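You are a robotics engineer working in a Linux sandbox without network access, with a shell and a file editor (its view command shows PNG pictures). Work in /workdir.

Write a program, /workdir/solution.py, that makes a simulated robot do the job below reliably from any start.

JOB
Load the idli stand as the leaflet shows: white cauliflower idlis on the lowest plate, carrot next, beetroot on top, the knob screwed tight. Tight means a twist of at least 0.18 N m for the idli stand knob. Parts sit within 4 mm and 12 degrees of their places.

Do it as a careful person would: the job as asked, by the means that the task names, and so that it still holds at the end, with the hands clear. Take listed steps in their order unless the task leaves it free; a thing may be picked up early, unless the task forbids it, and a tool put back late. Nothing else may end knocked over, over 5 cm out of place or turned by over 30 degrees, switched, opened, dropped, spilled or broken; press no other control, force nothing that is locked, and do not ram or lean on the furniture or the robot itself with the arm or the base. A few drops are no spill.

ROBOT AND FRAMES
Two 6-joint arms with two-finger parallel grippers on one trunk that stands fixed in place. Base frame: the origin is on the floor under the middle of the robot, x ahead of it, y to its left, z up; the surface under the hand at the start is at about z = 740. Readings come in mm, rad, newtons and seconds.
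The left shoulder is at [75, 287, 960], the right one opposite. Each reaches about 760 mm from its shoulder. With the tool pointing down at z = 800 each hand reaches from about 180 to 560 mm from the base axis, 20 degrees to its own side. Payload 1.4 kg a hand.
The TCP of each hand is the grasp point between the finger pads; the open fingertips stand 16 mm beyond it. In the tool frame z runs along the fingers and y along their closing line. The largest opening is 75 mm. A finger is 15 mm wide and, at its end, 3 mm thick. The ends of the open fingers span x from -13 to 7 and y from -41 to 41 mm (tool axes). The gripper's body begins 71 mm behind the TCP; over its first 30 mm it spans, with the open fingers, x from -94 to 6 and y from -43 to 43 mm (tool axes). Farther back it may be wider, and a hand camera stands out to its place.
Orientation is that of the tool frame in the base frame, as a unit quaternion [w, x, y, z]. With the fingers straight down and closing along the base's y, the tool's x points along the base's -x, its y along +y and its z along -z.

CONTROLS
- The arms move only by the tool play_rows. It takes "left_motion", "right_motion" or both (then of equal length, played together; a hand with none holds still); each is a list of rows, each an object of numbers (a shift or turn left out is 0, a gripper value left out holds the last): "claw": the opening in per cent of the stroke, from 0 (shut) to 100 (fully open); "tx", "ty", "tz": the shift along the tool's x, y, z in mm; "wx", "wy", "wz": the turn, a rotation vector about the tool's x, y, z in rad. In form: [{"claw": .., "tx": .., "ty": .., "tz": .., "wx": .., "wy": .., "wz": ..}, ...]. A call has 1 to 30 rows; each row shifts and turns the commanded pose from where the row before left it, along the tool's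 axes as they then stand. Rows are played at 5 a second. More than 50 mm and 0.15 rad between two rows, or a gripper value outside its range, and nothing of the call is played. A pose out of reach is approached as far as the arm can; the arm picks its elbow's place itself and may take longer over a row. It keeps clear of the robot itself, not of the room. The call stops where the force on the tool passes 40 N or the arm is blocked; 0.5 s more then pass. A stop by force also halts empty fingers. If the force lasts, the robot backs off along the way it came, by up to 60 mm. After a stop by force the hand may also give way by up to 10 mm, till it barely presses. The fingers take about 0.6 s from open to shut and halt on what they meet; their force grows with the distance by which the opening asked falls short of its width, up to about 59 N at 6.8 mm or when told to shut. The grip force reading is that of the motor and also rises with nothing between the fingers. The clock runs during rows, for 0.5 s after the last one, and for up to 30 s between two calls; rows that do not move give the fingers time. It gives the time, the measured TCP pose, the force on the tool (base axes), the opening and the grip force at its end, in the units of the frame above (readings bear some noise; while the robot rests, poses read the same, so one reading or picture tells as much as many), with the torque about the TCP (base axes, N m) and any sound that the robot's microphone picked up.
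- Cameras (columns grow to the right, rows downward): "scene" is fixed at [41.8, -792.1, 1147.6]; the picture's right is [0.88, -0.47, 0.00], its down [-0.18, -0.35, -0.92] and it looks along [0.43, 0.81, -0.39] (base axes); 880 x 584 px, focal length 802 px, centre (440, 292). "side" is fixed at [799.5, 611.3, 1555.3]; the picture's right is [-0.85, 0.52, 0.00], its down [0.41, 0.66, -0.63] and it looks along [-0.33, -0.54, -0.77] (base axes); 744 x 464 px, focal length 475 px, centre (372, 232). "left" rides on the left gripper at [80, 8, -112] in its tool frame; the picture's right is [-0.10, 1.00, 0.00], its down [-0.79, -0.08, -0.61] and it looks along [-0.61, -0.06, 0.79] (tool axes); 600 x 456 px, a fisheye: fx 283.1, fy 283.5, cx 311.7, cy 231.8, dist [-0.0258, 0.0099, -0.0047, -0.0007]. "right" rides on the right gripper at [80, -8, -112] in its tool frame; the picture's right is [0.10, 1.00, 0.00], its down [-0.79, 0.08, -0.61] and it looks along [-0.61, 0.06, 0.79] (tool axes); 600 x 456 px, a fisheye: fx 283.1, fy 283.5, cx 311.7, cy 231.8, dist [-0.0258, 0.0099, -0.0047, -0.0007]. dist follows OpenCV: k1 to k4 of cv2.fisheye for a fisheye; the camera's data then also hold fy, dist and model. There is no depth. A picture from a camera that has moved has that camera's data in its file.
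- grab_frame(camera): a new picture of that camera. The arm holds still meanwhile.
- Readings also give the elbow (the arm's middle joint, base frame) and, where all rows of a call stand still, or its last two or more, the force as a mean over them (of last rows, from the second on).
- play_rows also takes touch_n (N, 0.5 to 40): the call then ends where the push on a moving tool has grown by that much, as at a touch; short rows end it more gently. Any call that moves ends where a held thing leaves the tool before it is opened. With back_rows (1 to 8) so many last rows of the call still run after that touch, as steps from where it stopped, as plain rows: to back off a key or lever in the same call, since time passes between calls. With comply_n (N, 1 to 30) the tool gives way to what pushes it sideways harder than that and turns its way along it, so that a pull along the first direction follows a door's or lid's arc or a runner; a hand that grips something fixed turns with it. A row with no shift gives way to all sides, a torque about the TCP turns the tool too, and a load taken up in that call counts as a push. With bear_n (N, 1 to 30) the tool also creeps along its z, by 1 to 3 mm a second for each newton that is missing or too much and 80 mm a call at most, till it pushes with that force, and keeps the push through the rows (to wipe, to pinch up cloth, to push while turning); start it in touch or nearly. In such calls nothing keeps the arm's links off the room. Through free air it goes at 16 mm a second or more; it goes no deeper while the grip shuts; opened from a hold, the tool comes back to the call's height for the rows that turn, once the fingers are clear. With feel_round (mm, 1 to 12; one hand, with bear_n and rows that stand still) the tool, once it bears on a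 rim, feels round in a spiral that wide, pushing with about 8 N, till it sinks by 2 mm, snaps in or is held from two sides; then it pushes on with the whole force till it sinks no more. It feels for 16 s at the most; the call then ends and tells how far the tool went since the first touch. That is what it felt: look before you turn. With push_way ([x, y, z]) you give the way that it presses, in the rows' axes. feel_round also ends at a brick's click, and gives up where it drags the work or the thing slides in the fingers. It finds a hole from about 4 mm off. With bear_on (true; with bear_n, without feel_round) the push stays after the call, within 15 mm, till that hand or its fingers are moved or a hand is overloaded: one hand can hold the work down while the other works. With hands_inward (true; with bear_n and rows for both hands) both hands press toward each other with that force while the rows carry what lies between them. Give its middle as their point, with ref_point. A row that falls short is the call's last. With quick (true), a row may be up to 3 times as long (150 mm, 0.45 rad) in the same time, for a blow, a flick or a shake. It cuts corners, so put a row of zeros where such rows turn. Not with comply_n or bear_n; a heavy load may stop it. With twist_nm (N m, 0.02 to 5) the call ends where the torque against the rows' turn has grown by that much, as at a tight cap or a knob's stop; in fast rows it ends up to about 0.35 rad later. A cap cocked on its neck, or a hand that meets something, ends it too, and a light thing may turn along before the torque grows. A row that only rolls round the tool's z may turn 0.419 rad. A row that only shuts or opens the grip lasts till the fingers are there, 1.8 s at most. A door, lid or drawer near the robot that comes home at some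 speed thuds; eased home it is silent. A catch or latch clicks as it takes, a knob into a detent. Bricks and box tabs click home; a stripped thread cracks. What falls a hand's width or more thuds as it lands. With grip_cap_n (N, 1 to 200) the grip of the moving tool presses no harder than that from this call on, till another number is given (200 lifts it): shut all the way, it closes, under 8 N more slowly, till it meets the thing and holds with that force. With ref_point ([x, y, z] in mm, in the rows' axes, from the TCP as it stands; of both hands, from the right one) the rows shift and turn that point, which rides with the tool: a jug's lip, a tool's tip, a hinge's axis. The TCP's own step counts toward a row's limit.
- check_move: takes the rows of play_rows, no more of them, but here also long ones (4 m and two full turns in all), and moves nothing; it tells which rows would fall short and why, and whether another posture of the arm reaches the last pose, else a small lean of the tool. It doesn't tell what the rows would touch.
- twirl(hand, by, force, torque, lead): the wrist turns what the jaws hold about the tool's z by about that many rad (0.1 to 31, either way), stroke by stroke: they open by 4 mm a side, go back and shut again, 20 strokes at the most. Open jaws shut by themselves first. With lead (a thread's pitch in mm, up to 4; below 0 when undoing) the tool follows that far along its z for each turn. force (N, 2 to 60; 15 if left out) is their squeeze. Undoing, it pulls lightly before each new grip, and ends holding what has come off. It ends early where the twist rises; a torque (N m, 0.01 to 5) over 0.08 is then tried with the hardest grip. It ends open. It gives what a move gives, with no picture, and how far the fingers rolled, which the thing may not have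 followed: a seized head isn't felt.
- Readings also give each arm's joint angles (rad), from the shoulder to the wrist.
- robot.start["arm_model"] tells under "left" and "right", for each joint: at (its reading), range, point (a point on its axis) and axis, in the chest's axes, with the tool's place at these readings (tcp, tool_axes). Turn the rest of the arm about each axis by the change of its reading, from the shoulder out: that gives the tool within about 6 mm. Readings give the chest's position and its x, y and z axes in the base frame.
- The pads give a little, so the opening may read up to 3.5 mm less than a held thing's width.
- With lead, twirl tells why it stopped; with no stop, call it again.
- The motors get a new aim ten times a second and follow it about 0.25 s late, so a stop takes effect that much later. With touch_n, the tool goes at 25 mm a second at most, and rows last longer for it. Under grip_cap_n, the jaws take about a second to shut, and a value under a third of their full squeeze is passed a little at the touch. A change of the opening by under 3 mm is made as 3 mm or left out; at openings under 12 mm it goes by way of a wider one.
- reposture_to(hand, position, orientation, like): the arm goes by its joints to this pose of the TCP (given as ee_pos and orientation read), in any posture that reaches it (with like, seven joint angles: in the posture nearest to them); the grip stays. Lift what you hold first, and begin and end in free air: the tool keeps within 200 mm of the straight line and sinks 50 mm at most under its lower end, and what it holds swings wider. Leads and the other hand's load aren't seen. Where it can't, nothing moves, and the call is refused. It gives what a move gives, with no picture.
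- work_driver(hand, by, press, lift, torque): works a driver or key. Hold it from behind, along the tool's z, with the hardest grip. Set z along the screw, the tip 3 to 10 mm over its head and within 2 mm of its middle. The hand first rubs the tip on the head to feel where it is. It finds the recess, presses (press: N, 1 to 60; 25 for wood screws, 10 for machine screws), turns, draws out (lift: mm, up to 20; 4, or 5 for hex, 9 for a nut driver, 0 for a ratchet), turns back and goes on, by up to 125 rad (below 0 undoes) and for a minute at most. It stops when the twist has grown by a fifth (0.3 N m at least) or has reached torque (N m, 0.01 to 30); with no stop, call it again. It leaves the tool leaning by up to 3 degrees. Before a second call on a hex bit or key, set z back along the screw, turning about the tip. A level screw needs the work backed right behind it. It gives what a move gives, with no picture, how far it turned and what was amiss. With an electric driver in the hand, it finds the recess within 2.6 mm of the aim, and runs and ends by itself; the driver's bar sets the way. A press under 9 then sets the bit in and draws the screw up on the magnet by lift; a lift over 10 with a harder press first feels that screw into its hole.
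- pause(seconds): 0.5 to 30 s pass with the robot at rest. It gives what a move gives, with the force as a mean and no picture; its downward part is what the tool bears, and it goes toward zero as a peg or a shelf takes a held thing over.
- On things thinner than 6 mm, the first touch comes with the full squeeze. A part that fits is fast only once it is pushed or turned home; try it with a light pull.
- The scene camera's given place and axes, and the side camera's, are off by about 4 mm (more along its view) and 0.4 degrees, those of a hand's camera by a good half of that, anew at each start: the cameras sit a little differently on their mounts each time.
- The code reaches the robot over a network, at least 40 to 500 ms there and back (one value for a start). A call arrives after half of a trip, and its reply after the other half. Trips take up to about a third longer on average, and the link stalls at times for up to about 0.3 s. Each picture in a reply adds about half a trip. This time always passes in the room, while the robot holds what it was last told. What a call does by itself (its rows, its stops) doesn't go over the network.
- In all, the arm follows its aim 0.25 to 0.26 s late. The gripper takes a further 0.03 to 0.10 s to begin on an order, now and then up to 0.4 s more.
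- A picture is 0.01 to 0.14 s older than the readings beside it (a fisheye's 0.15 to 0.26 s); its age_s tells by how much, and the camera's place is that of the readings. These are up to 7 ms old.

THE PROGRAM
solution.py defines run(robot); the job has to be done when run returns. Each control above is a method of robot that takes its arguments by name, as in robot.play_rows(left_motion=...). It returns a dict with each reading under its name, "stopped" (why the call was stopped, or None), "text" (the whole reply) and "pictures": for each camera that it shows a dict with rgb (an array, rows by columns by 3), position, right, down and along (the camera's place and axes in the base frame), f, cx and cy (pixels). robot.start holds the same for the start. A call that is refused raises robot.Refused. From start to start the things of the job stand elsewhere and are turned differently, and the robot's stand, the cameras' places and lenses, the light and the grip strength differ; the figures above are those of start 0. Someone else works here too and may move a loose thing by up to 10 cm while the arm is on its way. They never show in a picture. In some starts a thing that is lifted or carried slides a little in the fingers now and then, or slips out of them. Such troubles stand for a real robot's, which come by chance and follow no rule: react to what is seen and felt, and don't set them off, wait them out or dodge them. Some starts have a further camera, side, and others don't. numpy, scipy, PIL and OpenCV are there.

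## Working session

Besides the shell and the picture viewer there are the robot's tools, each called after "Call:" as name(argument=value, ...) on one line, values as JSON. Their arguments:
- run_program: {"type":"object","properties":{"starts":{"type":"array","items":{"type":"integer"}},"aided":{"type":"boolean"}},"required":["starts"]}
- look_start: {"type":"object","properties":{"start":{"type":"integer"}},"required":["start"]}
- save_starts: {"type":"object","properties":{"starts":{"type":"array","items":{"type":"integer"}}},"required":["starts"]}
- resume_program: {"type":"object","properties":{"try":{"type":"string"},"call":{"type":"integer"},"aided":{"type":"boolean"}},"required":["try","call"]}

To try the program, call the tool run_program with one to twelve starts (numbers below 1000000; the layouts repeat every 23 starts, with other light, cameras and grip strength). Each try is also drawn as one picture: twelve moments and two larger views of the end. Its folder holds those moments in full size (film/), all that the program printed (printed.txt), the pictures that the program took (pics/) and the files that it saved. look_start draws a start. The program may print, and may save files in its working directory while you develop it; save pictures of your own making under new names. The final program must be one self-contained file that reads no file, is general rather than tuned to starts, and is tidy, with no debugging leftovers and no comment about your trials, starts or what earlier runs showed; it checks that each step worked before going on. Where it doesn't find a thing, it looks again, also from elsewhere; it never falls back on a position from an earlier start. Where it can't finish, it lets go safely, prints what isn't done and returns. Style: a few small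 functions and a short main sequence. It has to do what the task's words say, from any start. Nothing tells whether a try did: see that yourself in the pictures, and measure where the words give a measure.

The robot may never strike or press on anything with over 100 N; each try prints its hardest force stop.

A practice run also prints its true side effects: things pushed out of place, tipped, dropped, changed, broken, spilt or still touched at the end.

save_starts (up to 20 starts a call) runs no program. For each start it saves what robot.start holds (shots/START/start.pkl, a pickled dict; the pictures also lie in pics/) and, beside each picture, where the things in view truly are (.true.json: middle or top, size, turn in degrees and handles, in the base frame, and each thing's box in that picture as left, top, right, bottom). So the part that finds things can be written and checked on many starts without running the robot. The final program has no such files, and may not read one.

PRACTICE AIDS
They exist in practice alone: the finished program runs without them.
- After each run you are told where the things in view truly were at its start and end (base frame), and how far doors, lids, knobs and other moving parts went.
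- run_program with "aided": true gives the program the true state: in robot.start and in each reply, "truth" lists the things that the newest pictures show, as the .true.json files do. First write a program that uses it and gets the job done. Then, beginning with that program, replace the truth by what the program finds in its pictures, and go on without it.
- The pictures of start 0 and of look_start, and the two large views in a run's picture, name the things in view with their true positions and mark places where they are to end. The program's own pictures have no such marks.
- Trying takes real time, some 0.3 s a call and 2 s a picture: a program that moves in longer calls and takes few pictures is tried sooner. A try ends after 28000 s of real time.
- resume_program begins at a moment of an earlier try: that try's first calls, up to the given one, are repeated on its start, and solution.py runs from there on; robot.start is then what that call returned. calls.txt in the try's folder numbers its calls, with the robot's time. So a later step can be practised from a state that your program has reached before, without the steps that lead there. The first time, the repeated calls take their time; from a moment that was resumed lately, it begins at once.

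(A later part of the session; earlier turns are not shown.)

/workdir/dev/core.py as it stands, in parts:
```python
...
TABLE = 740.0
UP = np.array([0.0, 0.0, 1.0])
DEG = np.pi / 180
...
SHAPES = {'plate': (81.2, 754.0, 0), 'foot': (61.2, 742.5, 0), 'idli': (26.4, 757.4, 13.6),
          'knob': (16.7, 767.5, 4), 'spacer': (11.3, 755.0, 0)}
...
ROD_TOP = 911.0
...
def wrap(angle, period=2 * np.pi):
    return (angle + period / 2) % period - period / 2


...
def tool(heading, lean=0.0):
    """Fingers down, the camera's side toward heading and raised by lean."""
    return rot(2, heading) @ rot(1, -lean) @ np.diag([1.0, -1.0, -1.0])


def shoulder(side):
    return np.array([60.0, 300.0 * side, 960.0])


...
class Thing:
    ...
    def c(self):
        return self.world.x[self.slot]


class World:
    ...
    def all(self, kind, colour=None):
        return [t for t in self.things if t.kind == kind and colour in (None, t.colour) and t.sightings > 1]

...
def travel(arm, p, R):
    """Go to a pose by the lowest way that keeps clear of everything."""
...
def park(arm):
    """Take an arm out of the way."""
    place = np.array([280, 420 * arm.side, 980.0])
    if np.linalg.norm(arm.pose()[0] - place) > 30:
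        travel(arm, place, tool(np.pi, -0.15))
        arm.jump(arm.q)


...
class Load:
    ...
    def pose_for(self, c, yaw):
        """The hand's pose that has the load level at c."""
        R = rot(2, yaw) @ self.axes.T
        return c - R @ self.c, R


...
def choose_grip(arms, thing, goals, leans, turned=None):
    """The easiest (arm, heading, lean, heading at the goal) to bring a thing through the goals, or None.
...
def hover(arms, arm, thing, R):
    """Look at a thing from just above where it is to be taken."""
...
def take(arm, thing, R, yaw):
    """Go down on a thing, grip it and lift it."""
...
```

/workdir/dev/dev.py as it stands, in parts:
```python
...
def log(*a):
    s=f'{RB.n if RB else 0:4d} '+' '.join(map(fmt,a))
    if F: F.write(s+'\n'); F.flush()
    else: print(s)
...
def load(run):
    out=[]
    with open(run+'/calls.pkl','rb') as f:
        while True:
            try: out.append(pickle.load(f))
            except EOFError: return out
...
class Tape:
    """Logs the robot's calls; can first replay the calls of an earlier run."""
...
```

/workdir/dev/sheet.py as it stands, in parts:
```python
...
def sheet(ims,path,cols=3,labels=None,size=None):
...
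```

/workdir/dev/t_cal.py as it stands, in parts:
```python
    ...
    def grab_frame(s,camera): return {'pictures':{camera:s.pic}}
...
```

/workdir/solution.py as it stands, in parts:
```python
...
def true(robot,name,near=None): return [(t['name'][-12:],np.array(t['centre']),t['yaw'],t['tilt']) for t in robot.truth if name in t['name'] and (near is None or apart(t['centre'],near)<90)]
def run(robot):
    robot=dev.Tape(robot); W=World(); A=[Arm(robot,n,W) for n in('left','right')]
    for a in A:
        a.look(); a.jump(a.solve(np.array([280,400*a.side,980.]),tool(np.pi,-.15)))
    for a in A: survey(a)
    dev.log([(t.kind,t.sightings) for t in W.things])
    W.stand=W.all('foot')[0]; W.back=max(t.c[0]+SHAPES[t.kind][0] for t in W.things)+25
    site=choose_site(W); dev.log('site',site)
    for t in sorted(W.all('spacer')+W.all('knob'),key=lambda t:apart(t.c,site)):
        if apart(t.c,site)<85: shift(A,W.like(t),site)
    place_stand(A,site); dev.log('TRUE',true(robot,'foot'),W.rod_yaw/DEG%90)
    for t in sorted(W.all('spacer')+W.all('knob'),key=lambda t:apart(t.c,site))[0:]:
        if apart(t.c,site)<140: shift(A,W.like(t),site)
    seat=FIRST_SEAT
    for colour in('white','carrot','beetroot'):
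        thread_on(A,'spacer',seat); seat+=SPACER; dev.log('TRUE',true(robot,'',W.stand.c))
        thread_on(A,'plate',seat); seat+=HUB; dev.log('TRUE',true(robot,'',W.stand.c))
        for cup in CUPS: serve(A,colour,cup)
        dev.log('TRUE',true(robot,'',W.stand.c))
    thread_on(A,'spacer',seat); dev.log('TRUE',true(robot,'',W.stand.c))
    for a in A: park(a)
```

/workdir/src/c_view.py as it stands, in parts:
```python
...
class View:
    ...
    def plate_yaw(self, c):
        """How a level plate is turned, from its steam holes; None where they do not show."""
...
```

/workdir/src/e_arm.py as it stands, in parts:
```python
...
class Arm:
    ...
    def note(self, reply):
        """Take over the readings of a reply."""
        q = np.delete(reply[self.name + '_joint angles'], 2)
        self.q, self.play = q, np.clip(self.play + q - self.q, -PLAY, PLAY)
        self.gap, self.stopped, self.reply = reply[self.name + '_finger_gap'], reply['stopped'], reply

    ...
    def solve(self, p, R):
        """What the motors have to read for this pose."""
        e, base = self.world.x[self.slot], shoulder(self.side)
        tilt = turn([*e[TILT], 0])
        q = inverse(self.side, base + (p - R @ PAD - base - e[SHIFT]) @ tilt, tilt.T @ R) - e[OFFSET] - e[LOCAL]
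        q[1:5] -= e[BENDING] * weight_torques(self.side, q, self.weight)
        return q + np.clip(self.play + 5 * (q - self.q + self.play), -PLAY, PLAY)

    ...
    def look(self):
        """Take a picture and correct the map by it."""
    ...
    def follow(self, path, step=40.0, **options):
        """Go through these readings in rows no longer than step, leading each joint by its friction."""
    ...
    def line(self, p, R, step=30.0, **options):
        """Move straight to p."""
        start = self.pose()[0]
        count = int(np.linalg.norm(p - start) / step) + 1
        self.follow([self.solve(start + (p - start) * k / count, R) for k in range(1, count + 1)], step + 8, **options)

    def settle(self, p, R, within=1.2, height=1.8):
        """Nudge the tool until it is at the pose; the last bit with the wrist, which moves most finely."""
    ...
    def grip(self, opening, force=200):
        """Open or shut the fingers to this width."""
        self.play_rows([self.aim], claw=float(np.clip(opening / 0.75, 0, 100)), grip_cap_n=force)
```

View /workdir/tmp/a.png

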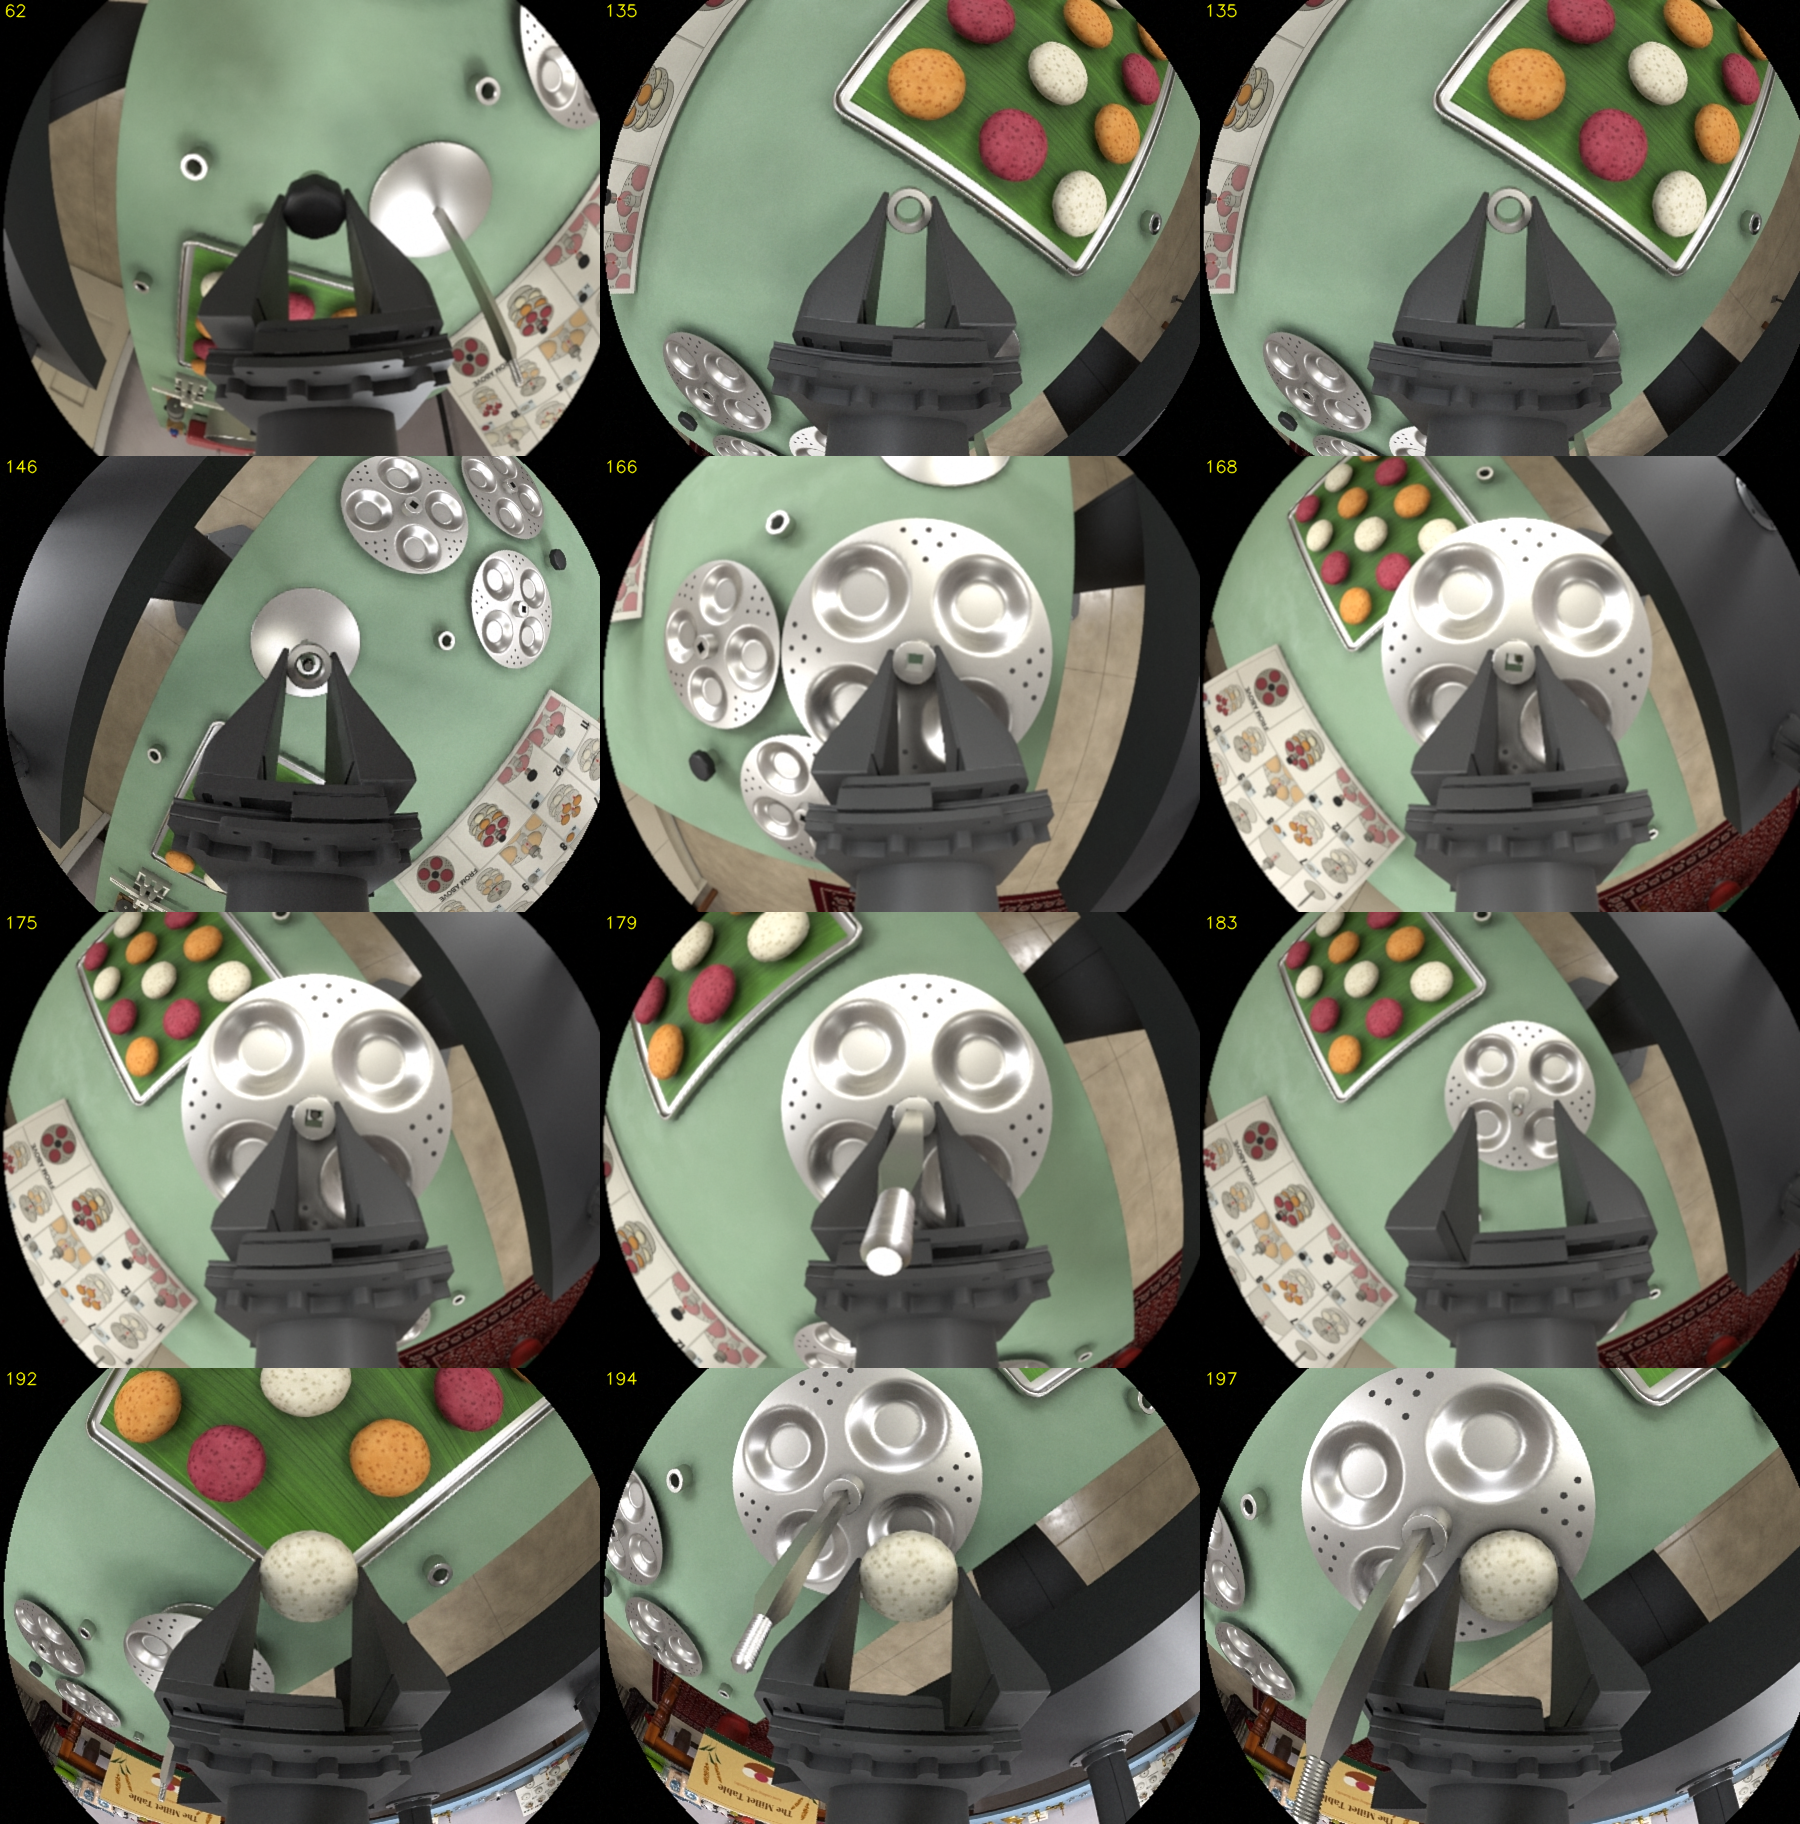

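```bash
cd /workdir && tail -4 runs/009_start0/calls.txt; tail -12 runs/009_start0/log.txt | cut -c1-200; python3 - <<'E'
import json,glob
for f in sorted(glob.glob('shots/*/pics/*.true.json')):
    d=json.load(open(f)); th=d['things'] if isinstance(d,dict) else d
    k=[t for t in th if 'knob' in t['name']]
    if k: print(f,k[0]); break
E
cat > tmp/s2.py <<'E'
import sys; sys.path.insert(0,'/workdir/dev')
import dev,cv2,numpy as np; from sheet import sheet
L=dev.load('runs/009_start0')
def pic(i): return cv2.imdecode(list(L[i]['r']['pictures'].values())[0]['rgb'],1)
s=cv2.imread('start0/pics/000_scene.png')[...,::-1]
raw=cv2.imdecode(L[0]['r']['pictures']['scene']['rgb'],1)
sheet([raw[240:340,330:480],raw[50:350,450:880],pic(58)[100:300,200:450],pic(62)[130:280,220:420],pic(529)[100:300,190:440],pic(533)[80:300,170:450]],'/workdir/tmp/a.png',3,None,(600,450))
E
python3 tmp/s2.py
```

```text
532 696.6 s play_rows
533 696.6 s grab_frame
534 699.9 s play_rows
535 700.6 s reposture_to
 522    settle [ 1.1  1.1 -1.4] [ 0.3 -0.   0.5]
 523    settle [-0.4  0.7 -0.8] [-0.1  0.5  0.6]
 524    settle [-0.4 -0.5 -0.8] [-0.4  0.7  0.6]
 525  entry [ 0.6  1.  -1.6] 20.50
 526   look 149 left [315.   25.4 908.2] p 2 local [-0.4 -0.3 -0.1  0.6 -0.3 -0.3]
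 527  shoulder [-1.3 -2.  14.3] 20.50
 528   look 150 left [314.2  23.3 891.1] p 2 local [-3.  -0.9 -0.6  0.4  1.8 -0.3]
 529  down [ 0.2  0.7 -0.7] 20.50
 530   look 151 left [314.2  24.5 893.9] p 2 local [-1.6 -0.4 -0.4 -0.8  0.5  0.1]
 534   look 152 left [313.7  24.8 934.1] p 2 local [-1.4 -0.2 -0.4 -2.3  1.2  0.1]
 534 TRUE [[i stand foot [322.  21. 825.] -126.00 0] [spacer [322.  20. 846.] -44.00 0] [idli plate [322.  21. 780.] -127.00 0] [iflower idli [274.  14. 784.] -96.00 2] [iflower idli [329. -27. 784.] 
 534   travel left [280. 420. 980.] spare 3.00 1 ends 19.97
```

View /workdir/tmp/a.png

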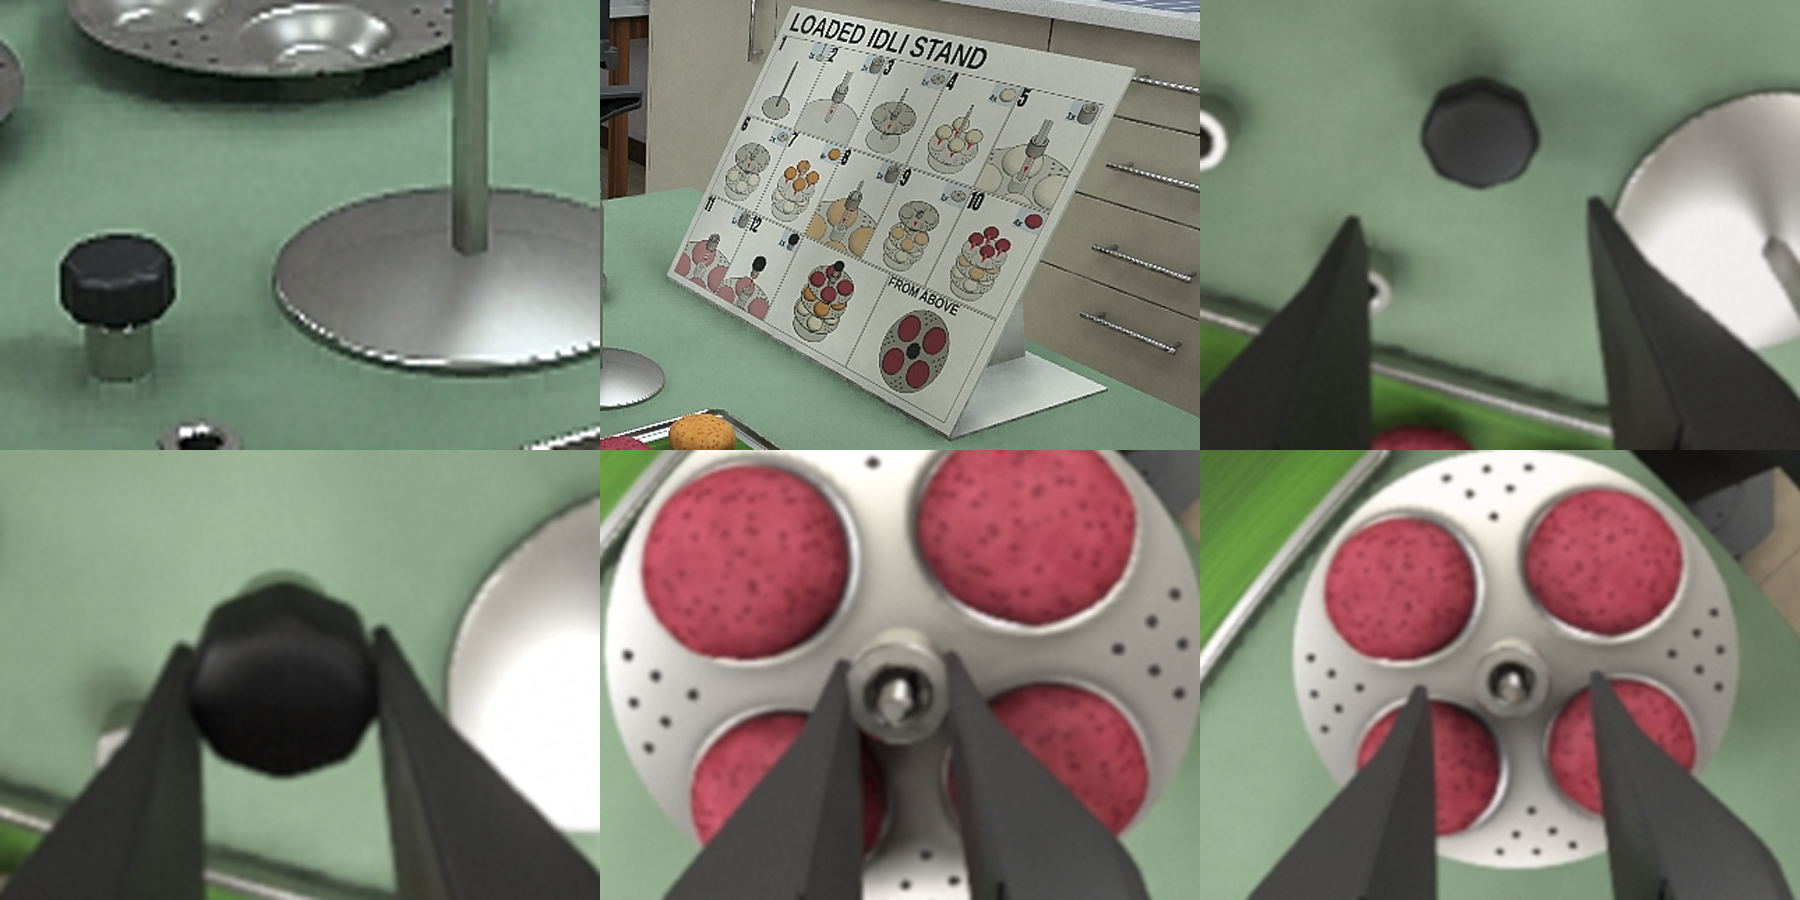

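```bash
cd /workdir && cp solution.py tmp/sol009.py && python3 - <<'E'
s=open('tmp/sol009.py').read()
s=s.replace("dev.Tape(robot)","dev.Tape(robot,'/workdir/runs/009_start0',535)")
s+='''
    dev.log('RESUMED', [(t.kind,t.c) for t in W.things])
    thing=W.all('knob')[0]; rise=SHAPES['knob'][1]-TABLE
    goals=[np.r_[W.stand.c[:2],z+rise] for z in (ROD_TOP+20,898)]
    arm,heading,lean,end=choose_grip(A,thing,goals,(0,))
    hover(A,arm,thing,tool(heading,lean)); take(arm,thing,tool(heading,lean),heading); arm.look()
    o=W.stand.c-shoulder(arm.side); end=np.arctan2(o[1],o[0])+np.pi
    def pose(z): return arm.held.pose_for(np.r_[W.stand.c[:2],z+rise],end)
    travel(arm,*pose(ROD_TOP+20)); arm.look()
    arm.line(*pose(ROD_TOP+5)); arm.settle(*pose(ROD_TOP+5),.7); arm.look(); arm.settle(*pose(ROD_TOP+5),.7)
    robot.grab_frame(camera='scene')
    for z in (-3,-8,-13):
        arm.line(*pose(ROD_TOP+z)); arm.look(); dev.log('at',z,arm.pose()[0]-pose(ROD_TOP)[0],arm.reply[arm.name+'_wrist_force'],arm.q*1000)
    robot.grab_frame(camera='scene')
    for k in range(6):
        t0=arm.reply['t']
        r=robot.twirl(hand=arm.name,by=12.6 if k<2 else 31,force=15,torque=.25,lead=1.); arm.note(r)
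        dev.log('twirl',r['t']-t0,{k:v for k,v in r.items() if not k.startswith(('left_','right_','chest','text','truth','pic'))},arm.pose()[0]-pose(ROD_TOP)[0],arm.gap,arm.q*1000,r[arm.name+'_wrist_torque'])
        arm.look(); robot.grab_frame(camera='scene')
        if 'twist' in r['text'] or r['stopped']: break
'''
open('solution.py','w').write(s)
E
```

```text
(no output)
```

Call:
resume_program(try="009_start0", call=535, aided=true)

```text
start 0: the program ran to its end; ended at 853 s after 27 calls; force stops 0; side effects: is knob is still touched; picture: runs/010_start0/film.png
truly, at the start (base frame, mm): idli stand foot middle [483.0, 14.0, 825.0], turned -86.0 degrees; spacer middle [238.0, -206.0, 748.0], turned -54.0 degrees; idli plate middle [329.0, 225.0, 754.0], turned -91.0 degrees; small cauliflower idli middle [339.0, -155.0, 757.0], turned -99.0 degrees; small cauliflower idli middle [415.0, -228.0, 757.0], turned 6.0 degrees; small cauliflower idli middle [419.0, -378.0, 757.0], turned -67.0 degrees; small cauliflower idli middle [491.0, -301.0, 757.0], turned 158.0 degrees; spacer middle [283.0, -27.0, 748.0], turned -108.0 degrees; idli plate middle [522.0, 231.0, 754.0], turned -56.0 degrees; small carrot idli middle [341.0, -230.0, 757.0], turned 158.0 degrees; small carrot idli middle [345.0, -380.0, 757.0], turned -156.0 degrees; small carrot idli middle [417.0, -303.0, 757.0], turned 102.0 degrees; small carrot idli middle [487.0, -151.0, 757.0], turned -39.0 degrees; spacer middle [355.0, -66.0, 748.0], turned 67.0 degrees; idli plate middle [420.0, 385.0, 754.0], turned -105.0 degrees; small beetroot idli middle [343.0, -305.0, 757.0], turned 78.0 degrees
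truly, at the end (base frame, mm): idli stand foot middle [322.0, 21.0, 825.0], turned -126.0 degrees; spacer middle [322.0, 21.0, 846.0], turned -44.0 degrees; idli plate middle [322.0, 21.0, 780.0], turned -127.0 degrees; small cauliflower idli middle [274.0, 14.0, 784.0], turned -96.0 degrees; small cauliflower idli middle [329.0, -27.0, 784.0], turned -54.0 degrees; small cauliflower idli middle [316.0, 70.0, 784.0], turned 123.0 degrees; small cauliflower idli middle [373.0, 26.0, 785.0], turned 168.0 degrees; spacer middle [322.0, 21.0, 890.0], turned -109.0 degrees; idli plate middle [322.0, 22.0, 824.0], turned -127.0 degrees; small carrot idli middle [329.0, -26.0, 828.0], turned 178.0 degrees; small carrot idli middle [316.0, 70.0, 828.0], turned -76.0 degrees; small carrot idli middle [371.0, 28.0, 828.0], turned 83.0 degrees; small carrot idli middle [274.0, 14.0, 828.0], turned 40.0 degrees; spacer middle [322.0, 20.0, 758.0], turned -126.0 degrees; idli plate middle [322.0, 21.0, 868.0], turned -128.0 degrees; small beetroot idli middle [315.0, 69.0, 872.0], turned 79.0 degrees
```

```bash
cd /workdir && sed -n '/RESUMED/,$p' runs/010_start0/log.txt | cut -c1-400; cat runs/010_start0/printed.txt | tail -5
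```

```text
 536 RESUMED [[knob [538.2 358.9 767.2]] [plate [314.3  24.5 867.8]]]
 536  grip knob [538.2 358.9 767.2] [left [260.   0. 240.]] 3.76
 537   travel left [538.2 358.9 818.7] spare 15.74 1 ends 40.74
 539   look 153 left [542.9 355.6 819.1] k 2 local [ 1.4  0.5  0.4  1.4 -2.6  0.1]
 540    settle [-1.1 -2.  -1.2] [-0.2  0.  -0. ]
 541    settle [-1.4 -0.1 -1.9] [ 0.4  0.1 -0. ]
 542    settle [-0.6 -1.2  0. ] [ 0.  0. -0.]
 543  gripped knob 31.90 [-0.6 -0.6 -0.6]
 544  lifted knob 31.90 [ 1.  -0.  52.5] [-3.80 -0.70 -1.80]
 545   look 154 left [539.2 359.2 816.4]  1 local [ 1.2  0.5  0.3  1.3 -2.3  0.1]
 545   travel left [313.9  25.  954.4] spare 3.00 4 ends 23.95
 547   look 155 left [310.5  24.9 953.7] p 1 local [ 0.3  0.6  0.6  2.8 -0.6  0.1]
 548    settle [-0.2 -0.2  0.1] [-0.  -0.1 -0.2]
 549   look 156 left [313.8  24.6 939.6] p 1 local [ 0.3  0.5  0.5  2.1 -0.6  0.1]
 549    settle [-0.1 -0.4  0.2] [-0.1 -0.1 -0.2]
 552   look 157 left [313.7  24.8 930.6] p 1 local [-0.5  0.5  0.4  1.5  1.2 -0.5]
 552 at -3 [-0.1 -0.2 -3.8] [2.20 -2.60 1.50] [ 829.  572. 1223. 1285. 1538.   14.]
 554   look 158 left [313.8  24.8 927.9] p 1 local [-0.4  0.3  0.2  0.1  0.9 -0.4]
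 554 at -8 [-0.  -0.2 -6.5] [-1.80 1.10 -1.80] [ 831.  567. 1241. 1269. 1539.    7.]
 556   look 159 left [314.2  24.5 926.8] p 1 local [-0.4  0.   0.   0.3  0.9 -0.4]
 556 at -13 [ 0.3 -0.5 -7.6] [1.00 -0.50 6.90] [ 831.  569. 1243. 1265. 1538.   10.]
 557 TEXT twirl [fingers rolled: 1.798 strokes: 5]
 558 twirl 67.40 {'stopped': None, 't': 820.2, 'fingers rolled': 1.798, 'strokes': 5} [  2.3  -2.3 -27.3] 74.50 [  960.   410.  1560.  1114.  1552. -1536.] [0.05 0.00 0.00]
 559   look 160 left [316.   22.5 907.1]  1 local [-0.1  0.   0.   0.1  0.2 -0.1]
 560 STOPPED the arm has no room for the strokes
 560 TEXT twirl [fingers rolled: 0.052 strokes: 3 stopped: the arm has no room for the strokes]
 561 twirl 32.60 {'stopped': 'the arm has no room for the strokes', 't': 852.8, 'fingers rolled': 0.052, 'strokes': 3} [ -3.9  -1.5 -42.4] 28.90 [  953.   328.  1735.  1025.  1553. -2053.] [0.01 0.05 0.03]
 562   look 161 left [311.2  24.8 891.8] p 1 local [-2.3  0.6  0.4 -0.   4.3  0.9]
```

```bash
cd /workdir && cat > tmp/s3.py <<'E'
import sys; sys.path.insert(0,'/workdir/dev')
import dev,cv2,numpy as np; from sheet import sheet
L=dev.load(sys.argv[1]); a=int(sys.argv[2]); b=int(sys.argv[3]) if len(sys.argv)>3 else 10**6
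ims=[];lab=[]
for i,e in enumerate(L):
    if a<=i<=b and e['name']=='grab_frame':
        c=e['kw']['camera']; m=cv2.imdecode(e['r']['pictures'][c]['rgb'],1)
        ims.append(m[100:330,130:430] if c=='scene' else m[70:340,140:490]); lab.append(i)
    if a<=i<=b and e['name']=='twirl': print(i,e['kw'],e['r']['text'])
sheet(ims,'/workdir/tmp/a.png',4,lab,(450,345))
E
python3 tmp/s3.py runs/010_start0 546
```

```text
557 {'hand': 'left', 'by': 12.6, 'force': 15, 'torque': 0.25, 'lead': 1.0} t: 820.2
left_ee_pos: [315.4, 7.0, 921.2]
left_orientation: [0.03, 0.948, 0.317, -0.001]
left_wrist_force: [-0.4, 0.1, -0.6]
left_mean force: [0.29, 0.01, 1.0]
left_wrist_torque: [0.05, 0.0, 0.0]
left_finger_gap: 74.5
left_gripper_force: 0.1
left_joint angles: [0.96, 0.41, 0.0, 1.56, 1.114, 1.552, -1.536]
left_elbow: [132.0, 196.9, 1202.0]
right_ee_pos: [283.6, -427.1, 994.8]
right_orientation: [0.084, -0.022, 0.996, -0.021]
right_wrist_force: [-0.4, 0.6, 0.7]
right_mean force: [-0.17, -0.09, 0.12]
right_wrist_torque: [-0.03, -0.03, 0.01]
right_finger_gap: 64.2
right_gripper_force: 0.1
right_joint angles: [-0.463, -0.066, 0.0, 1.815, 1.223, 1.529, -0.504]
right_elbow: [62.0, -301.1, 1223.0]
chest position: [-0.0, 0.2, 960.0]
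chest axes: [[1.0, 0.0, 0.0], [0.0, 1.0, 0.0], [0.0, 0.0, 1.0]]
fingers rolled: 1.798
strokes: 5
560 {'hand': 'left', 'by': 12.6, 'force': 15, 'torque': 0.25, 'lead': 1.0} t: 852.8
left_ee_pos: [311.1, 9.1, 907.2]
left_orientation: [0.028, 0.997, 0.068, 0.007]
left_wrist_force: [1.8, -2.3, -0.5]
left_wrist_torque: [0.01, 0.05, 0.03]
left_finger_gap: 28.9
left_gripper_force: 14.5
left_joint angles: [0.953, 0.328, 0.0, 1.735, 1.025, 1.553, -2.053]
left_elbow: [120.9, 214.0, 1209.9]
right_ee_pos: [283.6, -427.2, 994.8]
right_orientation: [0.084, -0.022, 0.996, -0.021]
right_wrist_force: [0.0, 0.0, -0.1]
right_wrist_torque: [0.03, 0.0, 0.0]
right_finger_gap: 64.2
right_gripper_force: 0.1
right_joint angles: [-0.463, -0.066, 0.0, 1.815, 1.223, 1.529, -0.504]
right_elbow: [62.0, -301.1, 1223.0]
chest position: [-0.0, 0.2, 960.0]
chest axes: [[1.0, 0.0, 0.0], [0.0, 1.0, 0.0], [0.0, 0.0, 1.0]]
fingers rolled: 0.052
strokes: 3
stopped: the arm has no room for the strokes
```

View /workdir/tmp/a.png

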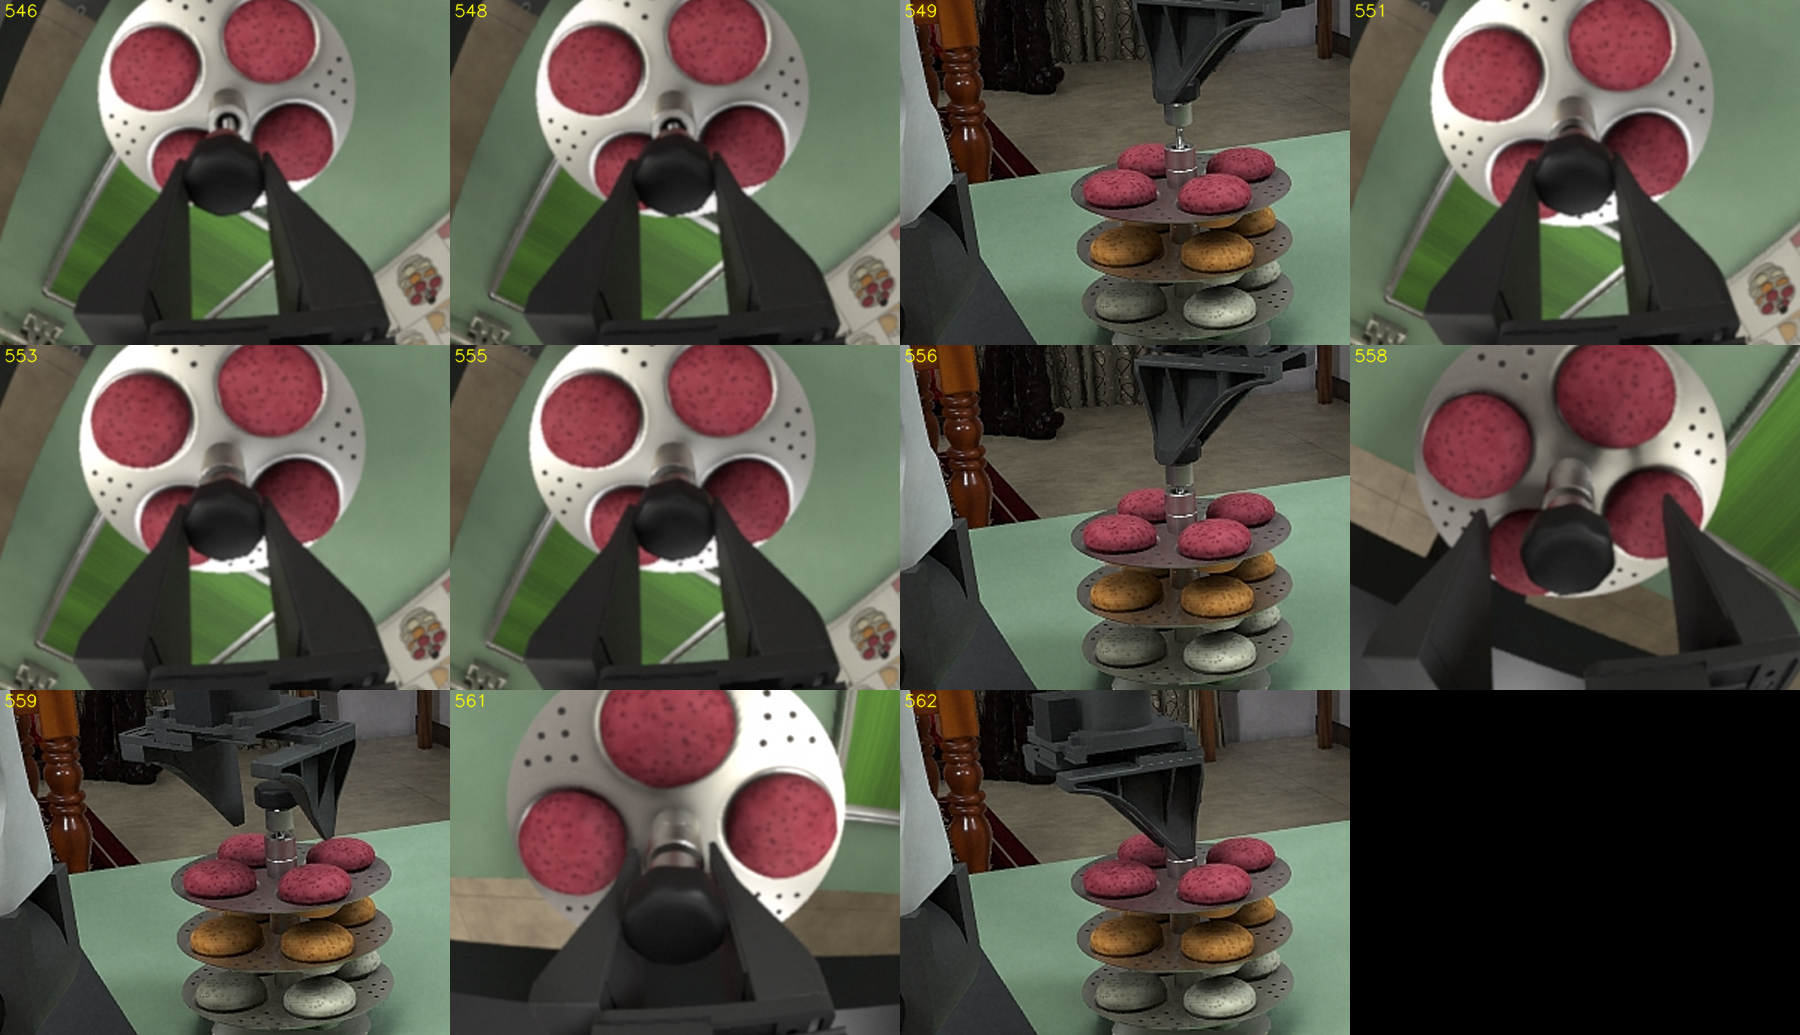

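```bash
cd /workdir && cp solution.py tmp/sol010.py && python3 - <<'E'
s=open('tmp/sol010.py').read()
s=s.replace("runs/009_start0',535","runs/010_start0',556")
s=s[:s.index("    for k in range(6):")]
s+='''
    z=arm.pose()[0][2]; arm.held=None; arm.weight=0
    def at(h,dz=0): return np.r_[W.stand.c[:2],z+dz],tool(end+h)
    def sweep(a,b,dz=0,**kw): arm.follow([arm.solve(*at(h,dz)) for h in np.linspace(a,b,int(abs(a-b)/.125)+2)[1:]],**kw)
    def report(tag):
        r=arm.reply; v=arm.look(); y=v.plate_yaw(W.stand.c)
        dev.log('R',tag,'t',r['t'],'off',arm.pose()[0]-at(0)[0],'gap',arm.gap,'lag',(arm.aim-arm.q)*1000,r[arm.name+'_wrist_force'],r[arm.name+'_wrist_torque'],'yaw',y and y/DEG,W.stand.c)
        return y
    sweep(0,-np.pi/2,-3); y0=report('first'); done=False
    for k in range(18):
        arm.grip(44); z-=.4*(k<12); sweep(-np.pi/2,np.pi/2); arm.settle(*at(np.pi/2)); arm.grip(0); report('gripped %d'%k)
        hs=np.linspace(np.pi/2,-np.pi/2,3 if k<4 else 7)
        for a,b in zip(hs,hs[1:]):
            sweep(a,b); y=report(k)
            if y is not None and abs(wrap(y-y0,np.pi/2))>12*DEG or abs(arm.aim-arm.q)[5]>.07: done=True; break
        if k%2==0 or done: robot.grab_frame(camera='scene')
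        if done: break
    arm.grip(50); arm.line(arm.pose()[0]+40*UP,arm.pose()[1]); park(arm); robot.grab_frame(camera='scene')
'''
open('solution.py','w').write(s)
E
```

```text
(no output)
```

Call:
resume_program(try="010_start0", call=556)

```text
start 0: the program ran to its end; ended at 1054 s after 186 calls; force stops 0; side effects: none; picture: runs/011_start0/film.png
truly, at the start (base frame, mm): idli stand foot middle [483.0, 14.0, 825.0], turned -86.0 degrees; spacer middle [238.0, -206.0, 748.0], turned -54.0 degrees; idli plate middle [329.0, 225.0, 754.0], turned -91.0 degrees; small cauliflower idli middle [339.0, -155.0, 757.0], turned -99.0 degrees; small cauliflower idli middle [415.0, -228.0, 757.0], turned 6.0 degrees; small cauliflower idli middle [419.0, -378.0, 757.0], turned -67.0 degrees; small cauliflower idli middle [491.0, -301.0, 757.0], turned 158.0 degrees; spacer middle [283.0, -27.0, 748.0], turned -108.0 degrees; idli plate middle [522.0, 231.0, 754.0], turned -56.0 degrees; small carrot idli middle [341.0, -230.0, 757.0], turned 158.0 degrees; small carrot idli middle [345.0, -380.0, 757.0], turned -156.0 degrees; small carrot idli middle [417.0, -303.0, 757.0], turned 102.0 degrees; small carrot idli middle [487.0, -151.0, 757.0], turned -39.0 degrees; spacer middle [355.0, -66.0, 748.0], turned 67.0 degrees; idli plate middle [420.0, 385.0, 754.0], turned -105.0 degrees; small beetroot idli middle [343.0, -305.0, 757.0], turned 78.0 degrees
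truly, at the end (base frame, mm): idli stand foot middle [319.0, 25.0, 825.0], turned -153.0 degrees; idli plate middle [319.0, 25.0, 780.0], turned -155.0 degrees; small cauliflower idli middle [273.0, 41.0, 784.0], turned -124.0 degrees; small cauliflower idli middle [302.0, -21.0, 784.0], turned -81.0 degrees; small cauliflower idli middle [336.0, 70.0, 784.0], turned 96.0 degrees; small cauliflower idli middle [365.0, 7.0, 784.0], turned 140.0 degrees; spacer middle [319.0, 25.0, 890.0], turned -137.0 degrees; idli plate middle [319.0, 25.0, 824.0], turned -155.0 degrees; small carrot idli middle [303.0, -20.0, 828.0], turned 150.0 degrees; small carrot idli middle [336.0, 71.0, 828.0], turned -105.0 degrees; small carrot idli middle [365.0, 8.0, 828.0], turned 55.0 degrees; small carrot idli middle [273.0, 41.0, 828.0], turned 12.0 degrees; idli plate middle [319.0, 25.0, 868.0], turned -156.0 degrees; small beetroot idli middle [335.0, 71.0, 872.0], turned 51.0 degrees; small beetroot idli middle [272.0, 43.0, 872.0], turned 170.0 degrees; small beetroot idli middle [302.0, -21.0, 872.0], turned 35.0 degrees
```

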